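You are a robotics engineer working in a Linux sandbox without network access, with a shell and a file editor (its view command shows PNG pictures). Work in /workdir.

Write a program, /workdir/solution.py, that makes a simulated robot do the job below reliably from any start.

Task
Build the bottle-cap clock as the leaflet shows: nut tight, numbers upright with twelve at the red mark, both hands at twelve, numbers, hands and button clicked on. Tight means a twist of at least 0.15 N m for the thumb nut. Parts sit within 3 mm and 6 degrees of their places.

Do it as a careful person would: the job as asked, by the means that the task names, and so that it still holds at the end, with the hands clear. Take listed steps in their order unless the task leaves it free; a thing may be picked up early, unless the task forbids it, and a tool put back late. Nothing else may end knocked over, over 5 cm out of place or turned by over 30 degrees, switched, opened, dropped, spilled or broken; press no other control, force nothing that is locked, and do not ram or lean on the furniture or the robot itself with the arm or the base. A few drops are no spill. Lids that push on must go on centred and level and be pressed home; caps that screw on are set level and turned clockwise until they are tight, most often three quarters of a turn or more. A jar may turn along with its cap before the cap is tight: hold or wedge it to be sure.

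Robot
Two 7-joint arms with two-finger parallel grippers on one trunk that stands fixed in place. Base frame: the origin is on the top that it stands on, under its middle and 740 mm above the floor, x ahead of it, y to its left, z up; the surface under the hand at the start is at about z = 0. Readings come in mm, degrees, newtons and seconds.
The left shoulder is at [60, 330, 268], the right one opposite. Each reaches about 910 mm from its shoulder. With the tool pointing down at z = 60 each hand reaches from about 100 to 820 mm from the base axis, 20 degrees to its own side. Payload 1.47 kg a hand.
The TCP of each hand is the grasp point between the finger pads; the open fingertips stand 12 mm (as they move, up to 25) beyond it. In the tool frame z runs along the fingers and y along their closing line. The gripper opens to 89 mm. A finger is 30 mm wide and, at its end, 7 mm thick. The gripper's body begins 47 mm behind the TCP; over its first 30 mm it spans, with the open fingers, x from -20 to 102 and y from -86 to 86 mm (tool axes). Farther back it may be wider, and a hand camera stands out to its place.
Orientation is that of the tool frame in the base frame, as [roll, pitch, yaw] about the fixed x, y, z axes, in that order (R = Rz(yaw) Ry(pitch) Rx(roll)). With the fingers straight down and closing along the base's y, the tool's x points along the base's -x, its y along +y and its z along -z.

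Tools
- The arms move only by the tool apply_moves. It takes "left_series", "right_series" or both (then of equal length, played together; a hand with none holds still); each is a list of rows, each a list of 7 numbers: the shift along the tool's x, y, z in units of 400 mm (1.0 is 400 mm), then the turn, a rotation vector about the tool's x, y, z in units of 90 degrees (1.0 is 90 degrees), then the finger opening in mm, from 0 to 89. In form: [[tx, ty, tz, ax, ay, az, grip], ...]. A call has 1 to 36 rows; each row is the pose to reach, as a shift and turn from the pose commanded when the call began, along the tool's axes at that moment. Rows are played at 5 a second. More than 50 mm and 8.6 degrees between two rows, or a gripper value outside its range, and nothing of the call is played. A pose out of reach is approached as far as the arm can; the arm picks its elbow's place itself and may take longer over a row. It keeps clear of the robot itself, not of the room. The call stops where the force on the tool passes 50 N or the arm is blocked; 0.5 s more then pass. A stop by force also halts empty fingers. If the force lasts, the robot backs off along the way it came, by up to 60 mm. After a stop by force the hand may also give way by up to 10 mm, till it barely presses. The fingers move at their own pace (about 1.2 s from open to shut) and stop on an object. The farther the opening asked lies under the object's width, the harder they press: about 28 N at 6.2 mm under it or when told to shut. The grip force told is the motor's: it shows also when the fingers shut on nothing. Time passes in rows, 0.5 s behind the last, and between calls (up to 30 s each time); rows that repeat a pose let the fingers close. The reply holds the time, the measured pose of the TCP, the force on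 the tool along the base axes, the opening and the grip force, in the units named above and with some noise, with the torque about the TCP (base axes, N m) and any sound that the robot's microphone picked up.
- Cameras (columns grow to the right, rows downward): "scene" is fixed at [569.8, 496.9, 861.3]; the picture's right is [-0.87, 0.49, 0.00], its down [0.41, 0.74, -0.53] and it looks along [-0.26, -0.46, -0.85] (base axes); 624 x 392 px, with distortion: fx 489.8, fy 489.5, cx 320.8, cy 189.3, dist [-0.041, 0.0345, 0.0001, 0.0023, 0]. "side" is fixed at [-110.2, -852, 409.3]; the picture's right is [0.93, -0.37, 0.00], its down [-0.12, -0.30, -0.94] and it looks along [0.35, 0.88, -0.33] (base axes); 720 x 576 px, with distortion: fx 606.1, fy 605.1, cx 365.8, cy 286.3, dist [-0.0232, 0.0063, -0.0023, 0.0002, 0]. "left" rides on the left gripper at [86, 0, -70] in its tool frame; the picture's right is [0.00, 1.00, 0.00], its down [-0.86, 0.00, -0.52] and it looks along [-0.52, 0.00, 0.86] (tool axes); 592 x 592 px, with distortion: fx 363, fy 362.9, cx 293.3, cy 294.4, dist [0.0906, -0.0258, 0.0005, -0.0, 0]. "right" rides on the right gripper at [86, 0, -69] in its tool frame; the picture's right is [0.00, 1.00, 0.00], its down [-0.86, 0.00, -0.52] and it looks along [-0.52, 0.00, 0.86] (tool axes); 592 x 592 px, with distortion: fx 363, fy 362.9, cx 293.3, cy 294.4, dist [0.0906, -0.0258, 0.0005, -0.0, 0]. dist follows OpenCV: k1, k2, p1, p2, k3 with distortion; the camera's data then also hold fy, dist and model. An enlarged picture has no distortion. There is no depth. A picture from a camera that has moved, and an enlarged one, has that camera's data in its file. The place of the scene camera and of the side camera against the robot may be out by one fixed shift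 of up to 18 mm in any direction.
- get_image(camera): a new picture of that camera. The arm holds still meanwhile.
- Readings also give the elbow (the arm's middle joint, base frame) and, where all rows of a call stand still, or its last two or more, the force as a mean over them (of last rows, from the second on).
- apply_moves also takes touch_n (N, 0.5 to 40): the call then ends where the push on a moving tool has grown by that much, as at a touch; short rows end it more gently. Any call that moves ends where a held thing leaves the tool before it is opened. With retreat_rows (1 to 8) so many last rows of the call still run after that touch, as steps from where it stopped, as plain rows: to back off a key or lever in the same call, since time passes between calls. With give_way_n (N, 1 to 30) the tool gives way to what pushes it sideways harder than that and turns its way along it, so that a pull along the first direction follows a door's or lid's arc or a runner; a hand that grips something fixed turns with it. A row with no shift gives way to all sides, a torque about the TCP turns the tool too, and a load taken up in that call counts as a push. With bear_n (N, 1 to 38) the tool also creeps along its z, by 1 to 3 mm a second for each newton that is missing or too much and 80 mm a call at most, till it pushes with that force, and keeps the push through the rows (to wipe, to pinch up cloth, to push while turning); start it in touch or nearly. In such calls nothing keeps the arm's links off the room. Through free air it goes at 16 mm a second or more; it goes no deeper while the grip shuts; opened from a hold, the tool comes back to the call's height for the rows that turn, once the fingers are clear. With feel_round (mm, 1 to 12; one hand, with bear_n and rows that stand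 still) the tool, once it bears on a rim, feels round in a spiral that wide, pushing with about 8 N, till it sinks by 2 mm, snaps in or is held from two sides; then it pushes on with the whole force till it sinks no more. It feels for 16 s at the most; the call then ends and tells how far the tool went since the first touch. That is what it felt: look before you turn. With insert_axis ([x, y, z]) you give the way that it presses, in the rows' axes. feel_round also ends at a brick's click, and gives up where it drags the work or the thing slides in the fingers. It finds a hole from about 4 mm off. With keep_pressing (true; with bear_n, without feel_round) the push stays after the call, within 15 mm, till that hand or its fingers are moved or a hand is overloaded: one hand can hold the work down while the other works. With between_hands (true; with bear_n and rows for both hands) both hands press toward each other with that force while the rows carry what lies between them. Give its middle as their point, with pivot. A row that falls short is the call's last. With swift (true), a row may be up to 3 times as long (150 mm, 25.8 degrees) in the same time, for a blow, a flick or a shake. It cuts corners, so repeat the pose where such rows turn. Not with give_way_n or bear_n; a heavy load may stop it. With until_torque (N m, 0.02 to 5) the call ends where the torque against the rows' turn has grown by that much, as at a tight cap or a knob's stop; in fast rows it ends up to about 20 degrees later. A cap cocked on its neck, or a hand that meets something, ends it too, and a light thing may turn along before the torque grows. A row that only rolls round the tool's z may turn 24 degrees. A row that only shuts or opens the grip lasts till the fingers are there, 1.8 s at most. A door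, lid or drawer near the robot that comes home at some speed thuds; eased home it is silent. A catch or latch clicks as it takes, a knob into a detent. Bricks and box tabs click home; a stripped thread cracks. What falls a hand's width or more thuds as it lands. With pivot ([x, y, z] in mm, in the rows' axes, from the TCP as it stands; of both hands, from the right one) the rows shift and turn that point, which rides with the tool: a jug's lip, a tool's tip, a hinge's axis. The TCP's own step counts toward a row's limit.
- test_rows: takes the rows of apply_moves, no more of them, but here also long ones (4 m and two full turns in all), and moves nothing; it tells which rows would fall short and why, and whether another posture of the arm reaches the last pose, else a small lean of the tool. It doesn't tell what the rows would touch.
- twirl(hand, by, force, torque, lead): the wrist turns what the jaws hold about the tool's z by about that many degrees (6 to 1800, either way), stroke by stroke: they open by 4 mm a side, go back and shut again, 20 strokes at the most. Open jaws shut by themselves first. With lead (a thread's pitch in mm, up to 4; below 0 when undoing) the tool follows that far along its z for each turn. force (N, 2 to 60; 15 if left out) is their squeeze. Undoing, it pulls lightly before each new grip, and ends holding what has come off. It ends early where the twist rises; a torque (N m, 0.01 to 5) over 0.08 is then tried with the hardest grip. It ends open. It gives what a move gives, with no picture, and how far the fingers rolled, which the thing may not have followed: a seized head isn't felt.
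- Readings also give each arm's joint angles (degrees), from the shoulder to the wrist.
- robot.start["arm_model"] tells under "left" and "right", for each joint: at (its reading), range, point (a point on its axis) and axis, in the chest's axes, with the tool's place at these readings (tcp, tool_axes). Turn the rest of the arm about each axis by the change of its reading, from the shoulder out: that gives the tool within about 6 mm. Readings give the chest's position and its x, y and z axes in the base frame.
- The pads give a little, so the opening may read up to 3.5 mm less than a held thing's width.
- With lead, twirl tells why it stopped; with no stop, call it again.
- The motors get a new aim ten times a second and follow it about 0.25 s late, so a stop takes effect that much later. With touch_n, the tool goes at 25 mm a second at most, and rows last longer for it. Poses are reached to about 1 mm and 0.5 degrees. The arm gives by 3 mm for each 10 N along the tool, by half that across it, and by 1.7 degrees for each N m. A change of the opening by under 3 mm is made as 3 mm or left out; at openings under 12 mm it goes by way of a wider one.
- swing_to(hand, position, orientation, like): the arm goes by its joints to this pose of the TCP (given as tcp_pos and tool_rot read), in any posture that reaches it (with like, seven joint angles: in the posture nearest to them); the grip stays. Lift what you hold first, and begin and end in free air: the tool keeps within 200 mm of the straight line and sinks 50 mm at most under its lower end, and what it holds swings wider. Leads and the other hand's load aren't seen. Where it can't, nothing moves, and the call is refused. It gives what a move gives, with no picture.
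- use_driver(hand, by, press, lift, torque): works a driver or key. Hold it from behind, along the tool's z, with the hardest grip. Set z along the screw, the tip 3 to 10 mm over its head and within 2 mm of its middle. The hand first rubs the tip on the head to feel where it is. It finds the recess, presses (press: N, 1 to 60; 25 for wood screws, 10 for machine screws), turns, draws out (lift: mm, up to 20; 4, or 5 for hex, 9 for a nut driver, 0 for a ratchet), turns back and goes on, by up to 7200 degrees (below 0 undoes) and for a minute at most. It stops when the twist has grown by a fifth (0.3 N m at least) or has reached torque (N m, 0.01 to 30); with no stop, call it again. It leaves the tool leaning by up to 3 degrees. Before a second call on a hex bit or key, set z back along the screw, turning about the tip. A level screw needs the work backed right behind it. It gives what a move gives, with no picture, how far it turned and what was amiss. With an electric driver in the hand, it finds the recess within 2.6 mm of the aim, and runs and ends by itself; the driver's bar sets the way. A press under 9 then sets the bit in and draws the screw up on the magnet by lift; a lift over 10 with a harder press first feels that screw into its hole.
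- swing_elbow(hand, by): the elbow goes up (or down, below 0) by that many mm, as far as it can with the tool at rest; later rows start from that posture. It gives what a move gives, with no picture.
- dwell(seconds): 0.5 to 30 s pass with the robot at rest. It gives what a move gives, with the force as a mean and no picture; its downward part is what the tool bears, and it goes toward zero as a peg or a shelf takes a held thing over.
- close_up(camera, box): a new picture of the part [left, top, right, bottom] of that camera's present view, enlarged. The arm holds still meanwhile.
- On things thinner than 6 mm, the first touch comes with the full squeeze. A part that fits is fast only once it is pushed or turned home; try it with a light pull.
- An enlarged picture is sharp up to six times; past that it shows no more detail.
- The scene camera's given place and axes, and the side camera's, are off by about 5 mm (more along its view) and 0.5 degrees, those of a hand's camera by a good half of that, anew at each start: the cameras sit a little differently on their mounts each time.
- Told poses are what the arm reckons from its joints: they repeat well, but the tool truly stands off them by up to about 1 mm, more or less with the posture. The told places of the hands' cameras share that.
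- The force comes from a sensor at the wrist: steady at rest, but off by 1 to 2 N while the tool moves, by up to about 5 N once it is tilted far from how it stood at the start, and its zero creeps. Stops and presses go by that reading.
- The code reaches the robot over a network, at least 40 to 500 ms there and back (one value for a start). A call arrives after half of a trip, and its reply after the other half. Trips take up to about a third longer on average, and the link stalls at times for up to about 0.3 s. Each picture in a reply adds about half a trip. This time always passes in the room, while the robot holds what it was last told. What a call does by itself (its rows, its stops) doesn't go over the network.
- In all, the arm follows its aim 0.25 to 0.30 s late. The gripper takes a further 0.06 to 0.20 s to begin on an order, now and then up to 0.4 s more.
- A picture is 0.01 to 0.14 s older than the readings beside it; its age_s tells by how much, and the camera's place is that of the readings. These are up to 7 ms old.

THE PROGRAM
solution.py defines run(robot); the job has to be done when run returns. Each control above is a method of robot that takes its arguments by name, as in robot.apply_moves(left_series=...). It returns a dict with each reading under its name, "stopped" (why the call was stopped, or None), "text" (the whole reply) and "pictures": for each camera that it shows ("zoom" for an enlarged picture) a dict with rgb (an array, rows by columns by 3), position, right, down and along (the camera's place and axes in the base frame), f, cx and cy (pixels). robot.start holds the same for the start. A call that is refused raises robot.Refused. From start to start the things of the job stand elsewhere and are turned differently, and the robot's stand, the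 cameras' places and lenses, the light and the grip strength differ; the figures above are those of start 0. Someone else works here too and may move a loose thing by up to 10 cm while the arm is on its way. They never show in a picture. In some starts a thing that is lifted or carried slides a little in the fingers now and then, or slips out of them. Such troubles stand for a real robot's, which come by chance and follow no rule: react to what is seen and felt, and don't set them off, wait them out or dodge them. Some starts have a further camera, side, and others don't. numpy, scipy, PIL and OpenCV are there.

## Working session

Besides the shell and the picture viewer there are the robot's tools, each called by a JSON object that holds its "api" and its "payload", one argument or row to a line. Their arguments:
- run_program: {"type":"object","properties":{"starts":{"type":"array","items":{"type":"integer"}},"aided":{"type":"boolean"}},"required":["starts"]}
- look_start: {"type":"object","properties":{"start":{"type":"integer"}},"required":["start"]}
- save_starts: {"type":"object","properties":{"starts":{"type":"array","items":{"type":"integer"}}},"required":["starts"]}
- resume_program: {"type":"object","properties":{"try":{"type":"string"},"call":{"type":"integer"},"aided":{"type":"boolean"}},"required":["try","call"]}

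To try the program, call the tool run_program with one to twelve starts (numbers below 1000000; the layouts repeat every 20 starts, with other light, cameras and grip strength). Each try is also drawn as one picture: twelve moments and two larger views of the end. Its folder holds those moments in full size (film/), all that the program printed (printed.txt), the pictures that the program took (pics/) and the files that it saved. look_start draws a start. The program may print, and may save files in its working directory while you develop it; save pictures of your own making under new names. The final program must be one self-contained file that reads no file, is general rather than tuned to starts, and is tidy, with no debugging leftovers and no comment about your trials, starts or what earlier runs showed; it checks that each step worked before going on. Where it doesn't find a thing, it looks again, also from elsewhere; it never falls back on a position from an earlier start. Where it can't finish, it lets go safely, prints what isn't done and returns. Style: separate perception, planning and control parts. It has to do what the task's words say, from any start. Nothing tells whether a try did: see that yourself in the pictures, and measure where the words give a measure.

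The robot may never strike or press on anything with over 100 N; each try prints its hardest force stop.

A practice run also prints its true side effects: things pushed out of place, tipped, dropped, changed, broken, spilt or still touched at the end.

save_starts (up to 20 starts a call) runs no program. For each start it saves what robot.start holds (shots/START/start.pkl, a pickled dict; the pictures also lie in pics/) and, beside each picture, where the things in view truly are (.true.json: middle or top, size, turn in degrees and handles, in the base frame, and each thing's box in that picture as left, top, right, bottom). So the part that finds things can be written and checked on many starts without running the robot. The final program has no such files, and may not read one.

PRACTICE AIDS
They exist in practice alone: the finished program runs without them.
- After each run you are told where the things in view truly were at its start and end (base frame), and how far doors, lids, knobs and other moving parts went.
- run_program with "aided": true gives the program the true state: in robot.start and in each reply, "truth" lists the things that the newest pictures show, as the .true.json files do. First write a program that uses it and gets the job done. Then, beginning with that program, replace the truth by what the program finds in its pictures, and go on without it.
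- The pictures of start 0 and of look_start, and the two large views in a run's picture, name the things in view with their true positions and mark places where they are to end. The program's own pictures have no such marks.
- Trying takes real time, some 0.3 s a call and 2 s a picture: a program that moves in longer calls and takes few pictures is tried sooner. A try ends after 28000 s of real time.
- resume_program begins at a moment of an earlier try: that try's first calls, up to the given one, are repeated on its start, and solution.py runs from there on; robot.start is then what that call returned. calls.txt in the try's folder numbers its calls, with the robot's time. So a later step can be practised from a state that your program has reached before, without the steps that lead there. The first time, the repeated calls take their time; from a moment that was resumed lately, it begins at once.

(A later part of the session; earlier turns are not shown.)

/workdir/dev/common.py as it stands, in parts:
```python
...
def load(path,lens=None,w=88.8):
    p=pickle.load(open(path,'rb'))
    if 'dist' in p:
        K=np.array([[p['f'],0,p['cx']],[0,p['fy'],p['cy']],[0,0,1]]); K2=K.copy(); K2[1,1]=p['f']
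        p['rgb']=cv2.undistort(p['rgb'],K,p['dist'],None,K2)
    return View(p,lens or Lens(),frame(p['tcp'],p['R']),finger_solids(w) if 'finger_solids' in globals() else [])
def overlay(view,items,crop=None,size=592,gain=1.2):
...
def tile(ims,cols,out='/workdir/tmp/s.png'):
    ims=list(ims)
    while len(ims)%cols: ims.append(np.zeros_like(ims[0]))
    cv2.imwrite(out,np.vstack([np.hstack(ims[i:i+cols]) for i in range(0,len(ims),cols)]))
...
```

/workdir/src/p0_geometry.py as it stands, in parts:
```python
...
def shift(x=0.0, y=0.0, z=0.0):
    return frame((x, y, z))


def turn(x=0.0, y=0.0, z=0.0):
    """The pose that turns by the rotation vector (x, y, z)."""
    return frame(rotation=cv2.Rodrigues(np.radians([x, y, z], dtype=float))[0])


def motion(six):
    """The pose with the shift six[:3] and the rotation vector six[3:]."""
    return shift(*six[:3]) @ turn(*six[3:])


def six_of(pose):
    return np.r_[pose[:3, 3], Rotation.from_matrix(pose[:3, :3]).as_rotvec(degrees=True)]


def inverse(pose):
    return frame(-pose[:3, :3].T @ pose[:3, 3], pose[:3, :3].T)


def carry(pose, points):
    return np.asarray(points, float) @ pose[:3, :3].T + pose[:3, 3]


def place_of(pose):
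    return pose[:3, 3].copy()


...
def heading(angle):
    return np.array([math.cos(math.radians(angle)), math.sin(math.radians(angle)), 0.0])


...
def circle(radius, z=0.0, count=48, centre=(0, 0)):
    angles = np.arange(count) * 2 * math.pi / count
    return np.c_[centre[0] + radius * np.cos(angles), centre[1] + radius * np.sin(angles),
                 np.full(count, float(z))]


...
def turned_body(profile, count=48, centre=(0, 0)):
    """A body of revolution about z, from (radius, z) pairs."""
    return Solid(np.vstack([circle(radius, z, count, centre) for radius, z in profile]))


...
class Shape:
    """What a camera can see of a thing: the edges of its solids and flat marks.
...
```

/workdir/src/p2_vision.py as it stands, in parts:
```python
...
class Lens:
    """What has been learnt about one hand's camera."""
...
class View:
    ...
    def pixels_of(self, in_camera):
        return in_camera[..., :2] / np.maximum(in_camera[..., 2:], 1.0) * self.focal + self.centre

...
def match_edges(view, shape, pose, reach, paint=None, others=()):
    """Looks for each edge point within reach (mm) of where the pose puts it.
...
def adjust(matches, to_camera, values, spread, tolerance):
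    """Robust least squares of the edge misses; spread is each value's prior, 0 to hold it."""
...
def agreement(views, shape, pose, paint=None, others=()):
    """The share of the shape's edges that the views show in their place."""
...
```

View /workdir/tmp/s.png

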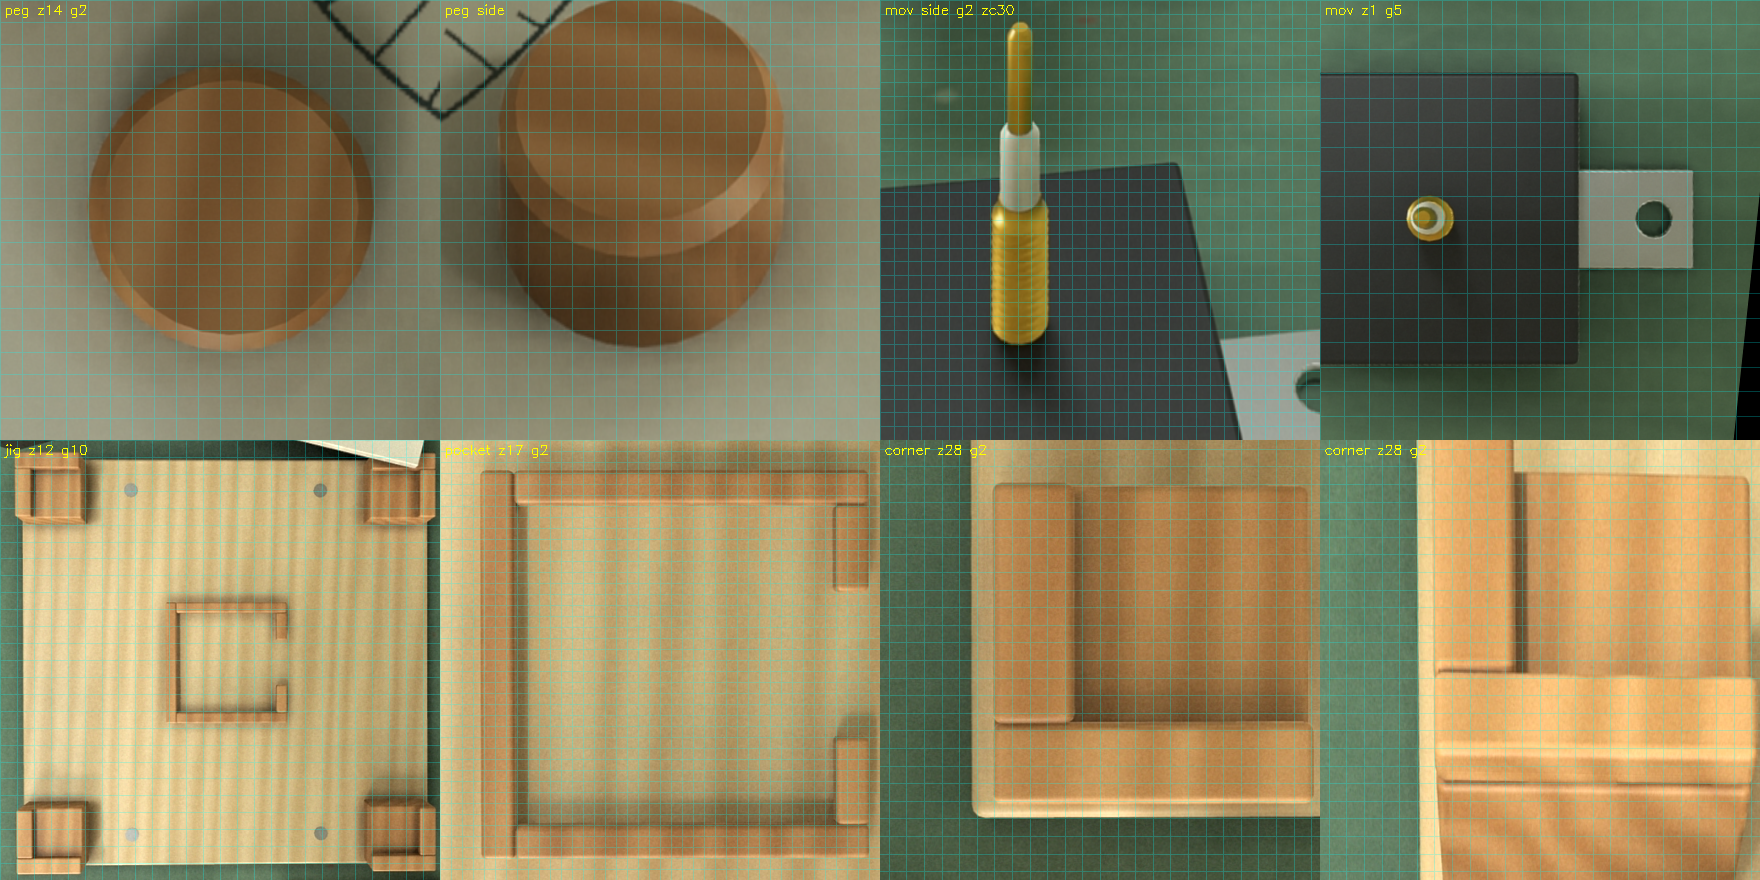

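```bash
cd /workdir; cat >> dev/common.py <<'EOF'
from scipy.spatial import cKDTree
def dims_fit(build,dims,V,pose,spread,reaches=(2,1.5,1,0.7,0.5,0.4,0.3),lens=False,sig=1.0,name=''):
    keys=list(dims); dims=dict(dims); sp=np.r_[spread,[sig]*len(keys),np.array([4,4,4,.5,.5,.5])*lens]
    for r in reaches:
        S=build(**dims); G=[]
        for k in keys:
            S2=build(**{**dims,k:dims[k]+1e-3}); d,i=cKDTree(S2.points).query(S.points)
            G.append((S2.points[i]-S.points)/1e-3*(d<0.01)[:,None])
        G=np.array(G).reshape(len(keys),len(S.points),3); tree=cKDTree(S.points); M=[]
        for v in V:
            e=match_edges(v,S,pose,r); i=tree.query(e.points)[1]; P0=e.points.copy()
            def misses(t,e=e,g=G[:,i],P0=P0):
                pts=P0+np.tensordot(t[6:-6],g,1)
                px=e.view.pixels_of(carry(inverse(e.view.pose@motion(t[-6:]))@pose@motion(t[:6]),pts))
                return np.sum((px-e.targets)*e.normals,1)/e.scale
            e.misses=misses; M.append(e)
        t=adjust(M,lambda t,v:t,np.zeros(len(sp)),sp,max(r/2,1/M[0].scale))
        pose=pose@motion(t[:6])
        for k,d in zip(keys,t[6:-6]): dims[k]+=d
        if lens: V[0].lens.offset=V[0].lens.offset@motion(t[-6:])
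    S=build(**dims)
    print(name,six_of(pose),{k:round(float(v),2) for k,v in dims.items()},'agree',round(agreement(V,S,pose),2),six_of(V[0].lens.offset) if lens else '')
    return S,pose
EOF
cat > dev/m3.py <<'EOF'
exec(open('/workdir/dev/common.py').read())
D='/workdir/runs/007_start5/'
lenses={k:Lens(v) for k,v in pickle.load(open('/workdir/tmp/lens5.pk','rb')).items()}
def views(n,side='right'): return [load(f,lenses[side]) for f in sorted(glob.glob(D+f'x_{n}[0-9].pkl'))]
def dial(ring=63,half=105,pr=83,peg=12.9,top=11.5,h=8,ch=1.5,hole=4.5,th=6):
    pegs=[turned_body([(peg,6),(peg,6+h-ch),(top,6+h)],24,pr*heading(30*k)[:2]) for k in range(12)]
    return Shape([box((-half,half),(-half,half),(6-th,6))]+pegs,[(circle(hole,6,16),UP)],[(circle(ring,6,96),UP)],step=4)
ims=[]
for side in ('left','right'):
    V=views('cal'+side,side)+(views('peg',side) if side=='left' else [])
    S,p=dims_fit(dial,dict(ring=63,pr=83,peg=12.9,top=11.5,h=8,ch=1.5,hole=4.5,th=6),V,shift(*((370.2,182,35) if side=='left' else (369.2,182.7,35)))@turn(z=-13.4),(5,5,5*(side=='left'),1,1,3),lens=True,name=side)
    if side=='left': ims.append(overlay(V[-1],[(S,p)],size=440))
def mov(half=28,h=16,r1=4,z1=35,c1=1,t1=3,r2=2.75,z2=46,c2=.7,t2=2,r3=1.7,z3=58,c3=.7,t3=1.1,tl=52,tw=10,tz=1.5):
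    return Shape([box((-half,half),(-half,half),(0,h)),turned_body([(r1,h),(r1,z1-c1),(t1,z1)],24),turned_body([(r2,z1),(r2,z2-c2),(t2,z2)],24),turned_body([(r3,z2),(r3,z3-c3),(t3,z3)],24),box((half,tl),(-tw,tw),(0,tz))],step=1.5)
import inspect
def defaults(f): return {k:v.default for k,v in inspect.signature(f).parameters.items()}
V=views('mov','left'); S,p=dims_fit(mov,defaults(mov),V,shift(160.4,27.6,0)@turn(z=96),(3,3,0,0,0,3),name='mov'); ims+=[overlay(V[1],[(S,p)],(place_of(p)+(0,0,40),45),size=440),overlay(V[2],[(S,p)],size=440)]
def jig(hx=120,hy=119,h=12,pi=29,po=35,ph=17,gap=13.5,bi=80,bo=114.5,bh=28,li=106,lh=36,sx=56,sy=102,sr=4):
    so=[box((-hx,hx),(-hy,hy),(0,h)),box((-po,-pi),(-po,po),(h,ph))]
    for s in (1,-1):
        so+=[box((-pi,po),(s*pi,s*po),(h,ph)),box((pi,po),(s*gap,s*pi),(h,ph))]
        for t in (1,-1): so+=[box((t*bi,t*bo),(s*bi,s*bo),(h,bh)),box((t*bi,t*bo),(s*li,s*bo),(bh,lh)),box((t*li,t*bo),(s*bi,s*li),(bh,lh))]
    return Shape(so,[(circle(sr,h+.3,16,(a*sx,b*sy)),UP) for a in (1,-1) for b in (1,-1)],step=3)
V=views('jig')+views('pocket')+views('corner'); S,p=dims_fit(jig,defaults(jig),V,shift(342.5,-48.3,0),(3,3,0,0,0,3),name='jig'); ims+=[overlay(V[i],[(S,p)],size=440) for i in (1,4,6,7,8)]
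pickle.dump({k:v.offset for k,v in lenses.items()},open('/workdir/tmp/lens5b.pk','wb'))
tile(ims,4)
EOF
time python3 dev/m3.py
```

```text
left [370.21 182.05  34.12  -0.06   0.03 -13.52] {'ring': 62.92, 'pr': 82.08, 'peg': 12.87, 'top': 11.4, 'h': 9.16, 'ch': 1.68, 'hole': 4.78, 'th': 6.01} agree 0.87 [ 2.75  0.    2.05 -0.04  0.07  0.21]
right [369.19 182.74  35.     0.01  -0.04 -13.42] {'ring': 62.88, 'pr': 82.06, 'peg': 12.87, 'top': 11.4, 'h': 9.29, 'ch': 1.69, 'hole': 4.78, 'th': 4.28} agree 0.87 [-2.73  3.29  5.37  0.11  0.08  0.24]
mov [160.06  27.73   0.     0.     0.    95.3 ] {'half': 27.39, 'h': 15.85, 'r1': 2.98, 'z1': 35.8, 'c1': -0.67, 't1': 2.46, 'r2': 2.68, 'z2': 43.87, 'c2': 0.15, 't2': 2.77, 'r3': 2.75, 'z3': 58.13, 'c3': 0.92, 't3': 0.66, 'tl': 52.13, 'tw': 9.85, 'tz': 2.01} agree 0.26 
jig [344.29 -48.78   0.     0.     0.    -0.07] {'hx': 117.97, 'hy': 117.59, 'h': 12.63, 'pi': 29.2, 'po': 34.31, 'ph': 17.0, 'gap': 13.3, 'bi': 80.19, 'bo': 115.8, 'bh': 28.72, 'li': 106.26, 'lh': 32.36, 'sx': 55.65, 'sy': 100.12, 'sr': 4.11} agree 0.67 
real	0m15.450s
user	0m18.658s
sys	0m0.256s
```

View /workdir/tmp/s.png

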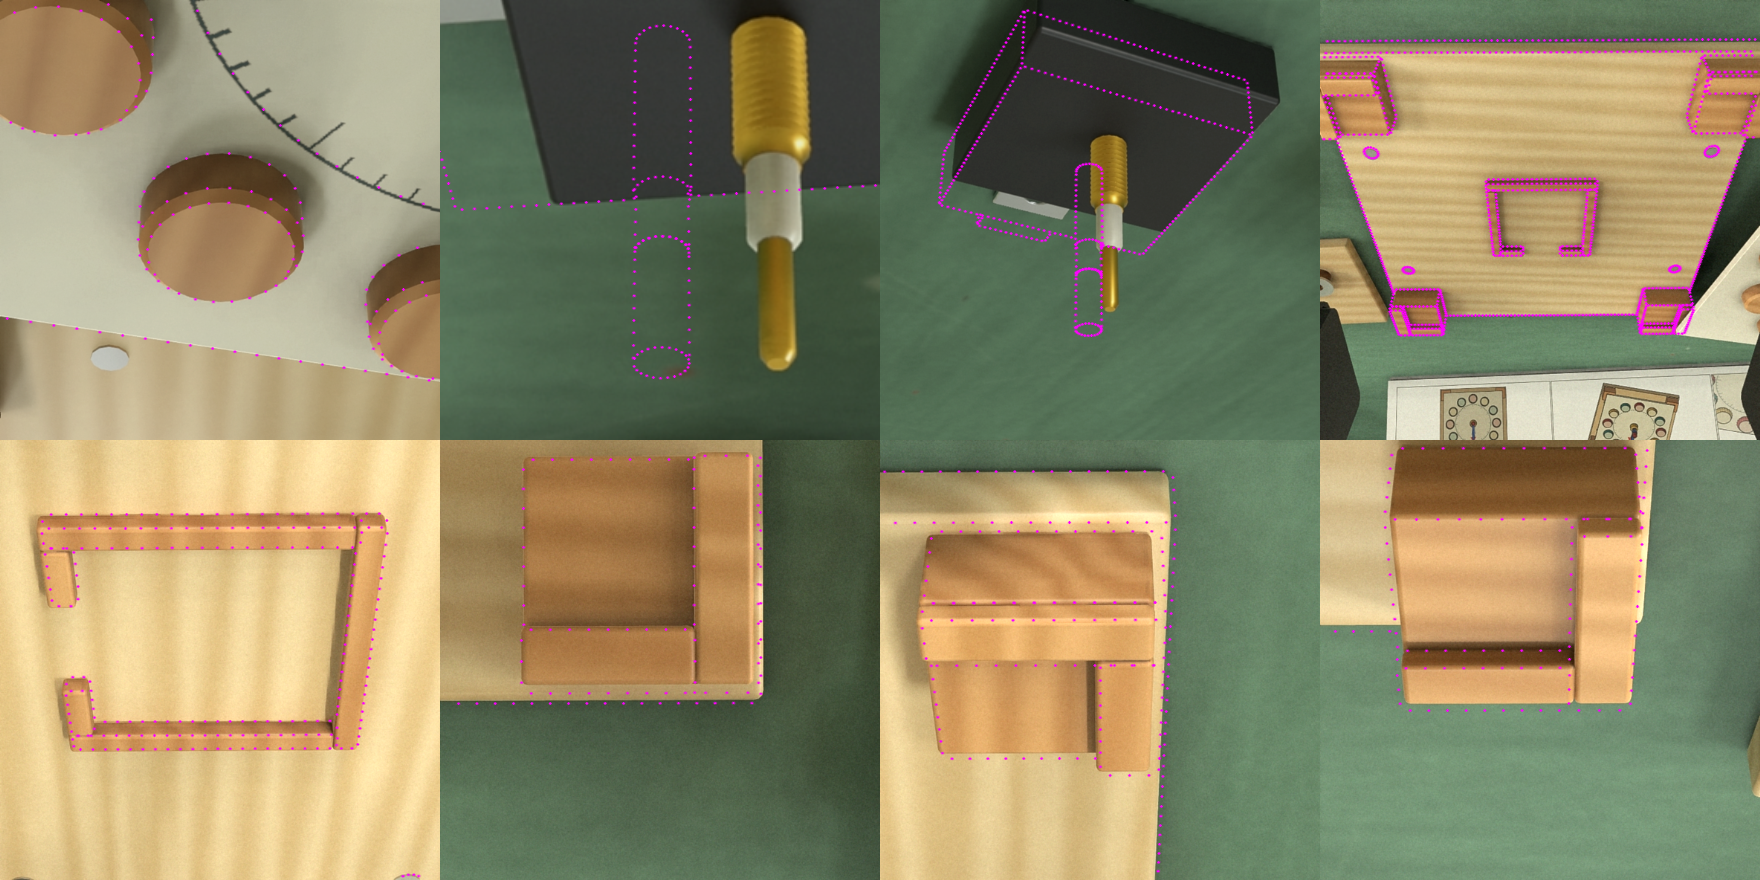

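```bash
cd /workdir && ls -la . dev src runs tmp
```

```text
.:
total 48
drwxr-xr-x  9 agent agent 4096 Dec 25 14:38 .
drwxr-xr-x 22 root  root  4096 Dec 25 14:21 ..
drwxr-xr-x  2 agent agent 4096 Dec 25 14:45 dev
drwxr-xr-x  2 agent agent 4096 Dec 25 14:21 pics
drwxr-xr-x 25 agent agent 4096 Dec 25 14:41 runs
drwxr-xr-x 22 agent agent 4096 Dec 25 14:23 shots
-rw-r--r--  1 agent agent 6428 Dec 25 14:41 solution.py
drwxr-xr-x  2 agent agent 4096 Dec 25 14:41 src
drwxr-xr-x  3 agent agent 4096 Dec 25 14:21 start0
drwxr-xr-x  2 agent agent 4096 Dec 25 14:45 tmp

dev:
total 60
drwxr-xr-x 2 agent agent 4096 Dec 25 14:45 .
drwxr-xr-x 9 agent agent 4096 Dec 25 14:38 ..
-rw-r--r-- 1 agent agent 4637 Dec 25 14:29 base.py
-rw-r--r-- 1 agent agent 2810 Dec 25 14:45 common.py
-rw-r--r-- 1 agent agent 1310 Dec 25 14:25 e1.py
-rw-r--r-- 1 agent agent  724 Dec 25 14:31 e2.py
-rw-r--r-- 1 agent agent 1485 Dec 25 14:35 e3.py
-rw-r--r-- 1 agent agent 1791 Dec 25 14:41 e4.py
-rw-r--r-- 1 agent agent 1489 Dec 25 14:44 m1.py
-rw-r--r-- 1 agent agent 3727 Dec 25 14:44 m2.py
-rw-r--r-- 1 agent agent 2416 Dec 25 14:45 m3.py
-rw-r--r-- 1 agent agent  703 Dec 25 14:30 multi.py
-rw-r--r-- 1 agent agent  718 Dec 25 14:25 sheet.py
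-rw-r--r-- 1 agent agent   53 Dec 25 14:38 t_col.py

runs:
total 100
drwxr-xr-x 25 agent agent 4096 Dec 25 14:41 .
drwxr-xr-x  9 agent agent 4096 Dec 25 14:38 ..
drwxr-xr-x  4 agent agent 4096 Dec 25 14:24 002_start0
drwxr-xr-x  4 agent agent 4096 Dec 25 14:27 003_start0
drwxr-xr-x  4 agent agent 4096 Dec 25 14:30 004_start1
drwxr-xr-x  4 agent agent 4096 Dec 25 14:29 004_start10
drwxr-xr-x  4 agent agent 4096 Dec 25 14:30 004_start2
drwxr-xr-x  4 agent agent 4096 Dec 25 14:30 004_start3
drwxr-xr-x  4 agent agent 4096 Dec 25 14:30 004_start4
drwxr-xr-x  4 agent agent 4096 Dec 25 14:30 004_start5
drwxr-xr-x  4 agent agent 4096 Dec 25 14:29 004_start6
drwxr-xr-x  4 agent agent 4096 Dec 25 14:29 004_start7
drwxr-xr-x  4 agent agent 4096 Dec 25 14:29 004_start8
drwxr-xr-x  4 agent agent 4096 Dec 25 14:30 004_start9
drwxr-xr-x  4 agent agent 4096 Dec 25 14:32 005_start11
drwxr-xr-x  4 agent agent 4096 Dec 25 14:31 005_start12
drwxr-xr-x  4 agent agent 4096 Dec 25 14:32 005_start13
drwxr-xr-x  4 agent agent 4096 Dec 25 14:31 005_start14
drwxr-xr-x  4 agent agent 4096 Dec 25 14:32 005_start15
drwxr-xr-x  4 agent agent 4096 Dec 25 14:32 005_start16
drwxr-xr-x  4 agent agent 4096 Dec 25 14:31 005_start17
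drwxr-xr-x  4 agent agent 4096 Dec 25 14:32 005_start18
drwxr-xr-x  4 agent agent 4096 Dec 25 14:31 005_start19
drwxr-xr-x  4 agent agent 4096 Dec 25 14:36 006_start0
drwxr-xr-x  4 agent agent 4096 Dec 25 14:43 007_start5

src:
total 28
drwxr-xr-x 2 agent agent  4096 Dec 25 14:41 .
drwxr-xr-x 9 agent agent  4096 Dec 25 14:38 ..
-rw-r--r-- 1 agent agent  7319 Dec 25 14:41 p0_geometry.py
-rw-r--r-- 1 agent agent 11319 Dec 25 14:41 p2_vision.py

tmp:
total 16384
drwxr-xr-x 2 agent agent    4096 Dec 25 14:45 .
drwxr-xr-x 9 agent agent    4096 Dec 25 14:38 ..
-rw-r--r-- 1 agent agent 4642547 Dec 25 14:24 leaf.png
-rw-r--r-- 1 agent agent     457 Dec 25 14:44 lens5.pk
-rw-r--r-- 1 agent agent     457 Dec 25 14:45 lens5b.pk
-rw-r--r-- 1 agent agent 2096967 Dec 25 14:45 s.png
-rw-r--r-- 1 agent agent 2407705 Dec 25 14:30 s1.png
-rw-r--r-- 1 agent agent 2223890 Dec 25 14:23 scenes0.png
-rw-r--r-- 1 agent agent 2320667 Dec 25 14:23 scenes12.png
-rw-r--r-- 1 agent agent  772492 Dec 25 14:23 scenes18.png
-rw-r--r-- 1 agent agent 2288067 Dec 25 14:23 scenes6.png
```

```bash
cd /workdir && cat src/p0_geometry.py src/p2_vision.py
```

```text
"""Builds the bottle-cap clock in the order of its leaflet.

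The file has five parts: geometry, the shapes of the kit, perception, planning
and control; the job at the end ties them together. Lengths are in mm, angles
in degrees, forces in N. A pose is a 4 x 4 matrix in the base frame. In a
part's own frame z is up, the origin lies in the middle of its underside and x
points to twelve o'clock.
"""
import itertools
import math
from dataclasses import dataclass, field

import cv2
import numpy as np
from scipy import ndimage
from scipy.spatial import ConvexHull
from scipy.spatial.transform import Rotation


class Trouble(Exception):
    """A step did not work out; the message says what was seen or felt."""


# ---------------------------------------------------------------------------
# Geometry
# ---------------------------------------------------------------------------

UP = np.array([0.0, 0.0, 1.0])


def frame(position=(0, 0, 0), rotation=np.eye(3)):
    pose = np.eye(4)
    pose[:3, :3] = rotation
    pose[:3, 3] = position
    return pose


def shift(x=0.0, y=0.0, z=0.0):
    return frame((x, y, z))


def turn(x=0.0, y=0.0, z=0.0):
    """The pose that turns by the rotation vector (x, y, z)."""
    return frame(rotation=cv2.Rodrigues(np.radians([x, y, z], dtype=float))[0])


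def motion(six):
    """The pose with the shift six[:3] and the rotation vector six[3:]."""
    return shift(*six[:3]) @ turn(*six[3:])


def six_of(pose):
    return np.r_[pose[:3, 3], Rotation.from_matrix(pose[:3, :3]).as_rotvec(degrees=True)]


def inverse(pose):
    return frame(-pose[:3, :3].T @ pose[:3, 3], pose[:3, :3].T)


def carry(pose, points):
    return np.asarray(points, float) @ pose[:3, :3].T + pose[:3, 3]


def place_of(pose):
    return pose[:3, 3].copy()


def yaw_of(pose):
    return math.degrees(math.atan2(pose[1, 0], pose[0, 0]))


def tilt_of(pose):
    return math.degrees(math.acos(np.clip(pose[2, 2], -1, 1)))


def level(pose):
    """The upright pose with the same place and heading."""
    return frame(place_of(pose)) @ turn(z=yaw_of(pose))


def wrap(angle, period=360.0):
    return (angle + period / 2) % period - period / 2


def length(vector):
    return float(np.linalg.norm(vector))


def unit(vectors):
    return vectors / np.maximum(np.linalg.norm(vectors, axis=-1, keepdims=True), 1e-9)


def bearing(vector):
    return math.degrees(math.atan2(vector[1], vector[0]))


def heading(angle):
    return np.array([math.cos(math.radians(angle)), math.sin(math.radians(angle)), 0.0])


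def gap_between(one, other):
    """Distance and angle between two poses."""
    six = six_of(inverse(one) @ other)
    return length(six[:3]), length(six[3:])


def axes_from(z_axis, x_hint):
    """The rotation with this z axis whose x axis is nearest to the hint."""
    z_axis = unit(np.asarray(z_axis, float))
    y_axis = np.cross(z_axis, x_hint)
    if length(y_axis) < 1e-6:
        y_axis = np.cross(z_axis, np.roll(z_axis, 1) * (1, -1, 0.5))
    y_axis = unit(y_axis)
    return np.c_[np.cross(y_axis, z_axis), y_axis, z_axis]


def pointing_down(position, yaw, lean=0.0):
    """A tool pose, fingers down, camera toward yaw; a lean lifts the camera's side."""
    return frame(position) @ turn(z=yaw) @ turn(x=180) @ turn(y=lean)


class Solid:
    """A convex body, given by its corners."""

    def __init__(self, corners):
        self.corners = np.asarray(corners, float)
        self.hull = ConvexHull(self.corners)
        self.planes = np.unique(np.round(self.hull.equations, 5), axis=0)

    def moved(self, pose):
        return Solid(carry(pose, self.corners))

    def distance(self, points):
        """At most the distance of each point from the body; below 0 inside it."""
        return (points @ self.planes[:, :3].T + self.planes[:, 3]).max(axis=-1)

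    def hides(self, points, eye, skin=0.05):
        """Which points are behind or inside the body, seen from the eye."""
        start = points @ self.planes[:, :3].T + self.planes[:, 3] + skin
        slope = (self.planes[:, :3] @ eye + self.planes[:, 3] + skin) - start
        crossing = -start / np.where(np.abs(slope) < 1e-9, 1e-9, slope)
        enters = np.where(slope <= -1e-9, crossing, 0).max(axis=1)
        leaves = np.where(slope > -1e-9, crossing, 1).min(axis=1)
        return np.maximum(enters, 0) < np.minimum(leaves, 1)

    def edge_points(self, step):
        """Rows of point, direction and the normals of the two faces that meet there."""
        normals, rows = self.hull.equations[:, :3], []
        for face, others in enumerate(self.hull.neighbors):
            for corner, other in enumerate(others):
                if other > face and normals[face] @ normals[other] < 0.99999:
                    a, b = self.corners[np.delete(self.hull.simplices[face], corner)]
                    rows += line_points(a, b, step, normals[face], normals[other])
        return rows


def line_points(a, b, step, normal, other_normal):
    count = max(1, round(length(b - a) / step))
    return [np.r_[a + (b - a) * (k + 0.5) / count, unit(b - a), normal, other_normal]
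            for k in range(count)]


def circle(radius, z=0.0, count=48, centre=(0, 0)):
    angles = np.arange(count) * 2 * math.pi / count
    return np.c_[centre[0] + radius * np.cos(angles), centre[1] + radius * np.sin(angles),
                 np.full(count, float(z))]


def box(x_range, y_range, z_range):
    return Solid(list(itertools.product(x_range, y_range, z_range)))


def turned_body(profile, count=48, centre=(0, 0)):
    """A body of revolution about z, from (radius, z) pairs."""
    return Solid(np.vstack([circle(radius, z, count, centre) for radius, z in profile]))


def prism(outline, z_range):
    return Solid([(x, y, z) for x, y in outline for z in z_range])


class Shape:
    """What a camera can see of a thing: the edges of its solids and flat marks.

    A mark is a closed outline with the normal of its face; lines are drawn
    as a thin dark stroke rather than as the border between two colours.
    """

    def __init__(self, solids, marks=(), lines=(), step=1.0):
        self.solids = list(solids)
        rows = [row for solid in solids for row in solid.edge_points(step)]
        counts = [len(rows)]
        for group in (marks, lines):
            for outline, normal in group:
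                for a, b in zip(outline, np.roll(outline, -1, axis=0)):
                    rows += line_points(a, b, step, normal, normal)
            counts.append(len(rows))
        self.points, self.directions, self.normal_a, self.normal_b = np.hsplit(np.array(rows), 4)
        index = np.arange(len(rows))
        self.sharp = (index >= counts[0]) | (np.sum(self.normal_a * self.normal_b, axis=1) < 0.8)
        self.stroke = index >= counts[1]

    def visible(self, eye):
        """Indices of the edge points in sight, and which of them are on an outline."""
        sight = unit(eye - self.points)
        facing_a = np.sum(sight * self.normal_a, axis=1)
        facing_b = np.sum(sight * self.normal_b, axis=1)
        outline = (facing_a > 0) != (facing_b > 0)
        index = np.flatnonzero(outline | (self.sharp & (np.minimum(facing_a, facing_b) > 0.15)))
        for solid in self.solids:
            index = index[~solid.hides(self.points[index], eye)]
        return index, outline[index]


# ---------------------------------------------------------------------------
# Perception: pictures, colours and the fitting of shapes to edges
# ---------------------------------------------------------------------------

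TABLE_TINT = np.array([-0.23, -0.19])

# For each paint: log(red / green), log(blue / green) and brightness, each as
# the four corners of a trapezoid of membership.
ANY = (-1e4, -1e3, 1e3, 1e4)
PAINTS = {
    "table": ((-0.6, -0.45, -0.16, -0.08), (-0.7, -0.5, -0.05, 0.05), ANY),
    "wood": ((0.04, 0.10, 0.45, 0.6), (-0.85, -0.7, -0.18, -0.1), ANY),
    "orange": ((0.19, 0.27, 0.5, 0.65), (-0.85, -0.7, -0.3, -0.2), ANY),
    "pale": ((-0.14, -0.08, 0.06, 0.12), (-0.3, -0.22, 0.15, 0.25), (70, 100, 300, 301)),
    "black": ((-0.19, -0.12, 0.14, 0.24), (-0.3, -0.14, 0.2, 0.3), (-2, -1, 80, 110)),
    "red": ((0.45, 0.7, 9, 10), (-0.6, -0.4, 0.3, 0.4), ANY),
    "blue": ((-10, -9, -0.15, -0.02), (0.1, 0.3, 9, 10), ANY),
    "brass": ((-0.35, -0.2, 0.5, 0.7), (-10, -9, -0.8, -0.6), ANY),
    "teal": ((-10, -9, -0.6, -0.42), (-0.5, -0.4, 0.05, 0.15), ANY),
}


def log_tint(rgb):
    logs = np.log(rgb + 4)
    return logs[..., [0, 2]] - logs[..., 1:2]


@dataclass
class Lens:
    """What has been learnt about one hand's camera."""
    offset: np.ndarray = field(default_factory=lambda: np.eye(4))
    cast: np.ndarray = field(default_factory=lambda: np.zeros(2))

    def learn_cast(self, view):
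        tint = log_tint(view.smooth)[(view.paint("table") > 0.5) & view.clear]
        if len(tint) > 5000:
            self.cast = np.median(tint, axis=0) - TABLE_TINT


class View:
    """An undistorted picture of a hand's camera, and the fingers that stand in it."""

    def __init__(self, picture, lens, tool, fingers):
        self.rgb = picture["rgb"].astype(np.float32)
        self.smooth = cv2.GaussianBlur(self.rgb, (0, 0), 1.0)
        self.focal, self.centre = picture["f"], np.array([picture["cx"], picture["cy"]])
        self.told = told_pose(picture)
        self.lens, self.tool, self.fingers = lens, tool, fingers
        self.size = np.array(self.rgb.shape[1::-1])
        self.clear = ~self.cover(fingers, tool, grow=6)
        self._paints = {}

    @property
    def pose(self):
        return self.told @ self.lens.offset

    def pixels_of(self, in_camera):
        return in_camera[..., :2] / np.maximum(in_camera[..., 2:], 1.0) * self.focal + self.centre

    def project(self, points):
        return self.pixels_of(carry(inverse(self.pose), points))

    def rays(self, pixels):
        flat = (np.asarray(pixels, float) - self.centre) / self.focal
        return unit(np.concatenate([flat, np.ones_like(flat[..., :1])], axis=-1)) @ self.pose[:3, :3].T

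    def at_height(self, pixels, z):
        eye, rays = place_of(self.pose), self.rays(pixels)
        return eye + rays * (z - eye[2]) / rays[..., 2:]

    def scale(self, point):
        """Pixels for each mm at this point."""
        return self.focal / max(carry(inverse(self.pose), point)[2], 1.0)

    def contains(self, pixels, border=0):
        return np.all((pixels >= border) & (pixels <= self.size - 1 - border), axis=-1)

    def cover(self, solids, pose=np.eye(4), grow=0):
        """The pixels that these solids take up."""
        mask = np.zeros(self.size[::-1], np.uint8)
        for solid in solids:
            pixels = np.clip(self.project(carry(pose, solid.corners)), -3e4, 3e4)
            outline = cv2.convexHull(np.round(pixels).astype(np.int32))
            cv2.fillConvexPoly(mask, outline, 1)
            if grow:
                cv2.polylines(mask, [outline], True, 1, 2 * int(grow))
        return mask > 0

    def paint(self, name):
        """How well each pixel matches a paint, from 0 to 1."""
        if name not in self._paints:
            tint = log_tint(self.smooth) - self.lens.cast
            channels = tint[..., 0], tint[..., 1], self.smooth[..., 1]
            fits = [np.interp(channel, corners, (0, 1, 1, 0))
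                    for channel, corners in zip(channels, PAINTS[name])]
            self._paints[name] = np.prod(fits, axis=0).astype(np.float32)
        return self._paints[name]


def told_pose(picture):
    axes = np.c_[picture["right"], picture["down"], picture["along"]]
    return frame(picture["position"], Rotation.from_matrix(axes).as_matrix())


def sample(image, pixels, outside=0.0):
    """Bilinear values of an image at a two-dimensional array of pixels."""
    pixels = np.clip(pixels, -1e4, 1e4).astype(np.float32)
    return cv2.remap(image, pixels[..., 0], pixels[..., 1], cv2.INTER_LINEAR,
                     borderMode=cv2.BORDER_CONSTANT, borderValue=outside)


@dataclass
class Edges:
    """Edge points of a shape in one view, and where the picture has them."""
    view: View
    points: np.ndarray
    normals: np.ndarray
    targets: np.ndarray
    weights: np.ndarray
    scale: float

    def misses(self, to_camera):
        """How far each point lies off its edge, in mm."""
        pixels = self.view.pixels_of(carry(to_camera, self.points))
        return np.sum((pixels - self.targets) * self.normals, axis=1) / self.scale


def edges_in_sight(view, shape, pose, others, outline_only):
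    """The shape's edge points that the view can show, with their pixels and outward normals."""
    eye = place_of(view.pose)
    index, outline = shape.visible(carry(inverse(pose), eye))
    if outline_only:
        index = index[outline]
    for solids, where in ((view.fingers, view.tool), (others, np.eye(4))):
        for solid in solids:
            points = carry(inverse(where) @ pose, shape.points[index])
            index = index[~solid.hides(points, carry(inverse(where), eye), skin=0.0)]
    index = index[view.contains(view.project(carry(pose, shape.points[index])), border=4)]
    points = shape.points[index]
    pixels = view.project(carry(pose, points))
    along = unit(view.project(carry(pose, points + 0.1 * shape.directions[index])) - pixels)
    normals = along[:, ::-1] * (1, -1)
    outside = points + 0.1 * (shape.normal_a[index] + shape.normal_b[index])
    outward = np.sum((view.project(carry(pose, outside)) - pixels) * normals, axis=1)
    return index, pixels, normals * np.where(outward < 0, -1, 1)[:, None]


def match_edges(view, shape, pose, reach, paint=None, others=()):
    """Looks for each edge point within reach (mm) of where the pose puts it.

    With a paint only the outline counts, and only where that paint ends.
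    """
    index, pixels, normals = edges_in_sight(view, shape, pose, others, paint is not None)
    scale = view.scale(place_of(pose))
    if len(index) == 0:
        return Edges(view, np.zeros((0, 3)), normals, pixels, np.zeros(0), scale)
    span = max(reach * scale, 2.5)
    steps = np.arange(-math.ceil(span) - 3, math.ceil(span) + 4)
    across = pixels[:, None] + steps[None, :, None] * normals[:, None]
    along = (normals[:, ::-1] * (1, -1))[:, None]
    colours = np.mean([sample(view.smooth, across + k * along) for k in (-1.5, 0, 1.5)], axis=0)
    sharpness = np.linalg.norm(np.gradient(colours, axis=1), axis=2)
    if paint is None:
        logs = np.log(colours + 20)
        cues = np.dstack([0.5 * logs[..., 1], logs[..., 0] - logs[..., 1], logs[..., 2] - logs[..., 1]])
        strength = np.linalg.norm(np.gradient(cues, axis=1), axis=2) / 0.03
        dip = np.maximum(np.gradient(np.gradient(colours[..., 1], axis=1), axis=1), 0)
        stroke = shape.stroke[index]
        strength[stroke], sharpness[stroke] = dip[stroke] / 3, dip[stroke]
    else:
        member = np.mean([sample(view.paint(paint), across + k * along) for k in (-1.5, 0, 1.5)], axis=0)
        strength = np.maximum(-ndimage.gaussian_filter1d(member, 1.5, axis=1, order=1), 0) / 0.08
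    strength *= view.contains(across, border=2)
    peaks = (strength >= np.roll(strength, 1, axis=1)) & (strength >= np.roll(strength, -1, axis=1))
    merit = np.sqrt(strength) * peaks * np.exp(-(steps / span) ** 2) * (np.abs(steps) <= span)
    best = np.clip(merit.argmax(axis=1), 3, len(steps) - 4)
    rows = np.arange(len(index))
    weights = np.clip(strength[rows, best] - 0.2, 0, 1) * (merit.max(axis=1) > 0)
    near = best[:, None] + np.arange(-2, 3)
    best = near[rows, sharpness[rows[:, None], near].argmax(axis=1)]
    before, peak, after = (sharpness[rows, best + k] for k in (-1, 0, 1))
    fraction = np.clip(0.5 * (after - before) / np.maximum(2 * peak - before - after, 1e-6), -0.5, 0.5)
    targets = pixels + (steps[best] + fraction)[:, None] * normals
    return Edges(view, shape.points[index], normals, targets, weights, scale)


def adjust(matches, to_camera, values, spread, tolerance):
    """Robust least squares of the edge misses; spread is each value's prior, 0 to hold it."""
    free = np.flatnonzero(spread)
    values = values.copy()
    trust = np.concatenate([m.weights * 25 / max(m.weights.sum(), 25) for m in matches]) / 0.1 ** 2

    def misses(trial):
        return np.concatenate([m.misses(to_camera(trial, m.view)) for m in matches])

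    for _ in range(4):
        now = misses(values)
        slopes = np.array([(misses(values + 1e-3 * np.eye(len(values))[k]) - now) / 1e-3 for k in free])
        weighted = slopes * trust / (1 + (now / tolerance) ** 2) ** 2
        prior = 1 / spread[free] ** 2
        values[free] -= np.linalg.solve(weighted @ slopes.T + np.diag(prior),
                                        weighted @ now + prior * values[free])
    return values


def agreement(views, shape, pose, paint=None, others=()):
    """The share of the shape's edges that the views show in their place."""
    found = total = 0
    for view in views:
        edges = match_edges(view, shape, pose, 0.6, paint, others)
        close = np.abs(edges.misses(inverse(view.pose) @ pose)) < max(0.3, 1.5 / edges.scale)
        found += np.sum(close & (edges.weights > 0.1))
        total += len(close)
    return found / max(total, 12)


def fit(views, shape, guess, spread, reaches, paint=None, others=(), start=None):
    """The pose near the guess at which the shape's edges meet those of the views."""
    spread = np.array(spread, float)
    values = np.zeros(6) if start is None else six_of(inverse(guess) @ start)
    for reach in reaches:
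        matches = [match_edges(view, shape, guess @ motion(values), reach, paint, others) for view in views]
        values = adjust(matches, lambda trial, view: inverse(view.pose) @ guess @ motion(trial),
                        values, spread, max(0.5 * reach, 1.0 / matches[0].scale))
    return guess @ motion(values)


def calibrate(views, shape, guess, spread):
    """Fits the views' lens and the pose of the shape that they all show; returns the pose."""
    lens = views[0].lens
    spread = np.r_[spread, 4, 4, 4, 0.5, 0.5, 0.5]
    values = np.r_[np.zeros(6), six_of(lens.offset)]

    def to_camera(trial, view):
        return inverse(view.told @ motion(trial[6:])) @ guess @ motion(trial[:6])

    own = [fit([view], shape, guess, (8, 8, 8, 1, 1, 3), (9, 6, 4, 2.5, 1.5, 1, 0.6)) for view in views]
    matches = [match_edges(view, shape, pose, 0.6) for view, pose in zip(views, own)]
    for tolerance in (10, 3, 1, 0.5):
        values = adjust(matches, to_camera, values, spread, tolerance)
    lens.offset = motion(values[6:])
    return guess @ motion(values[:6])
```

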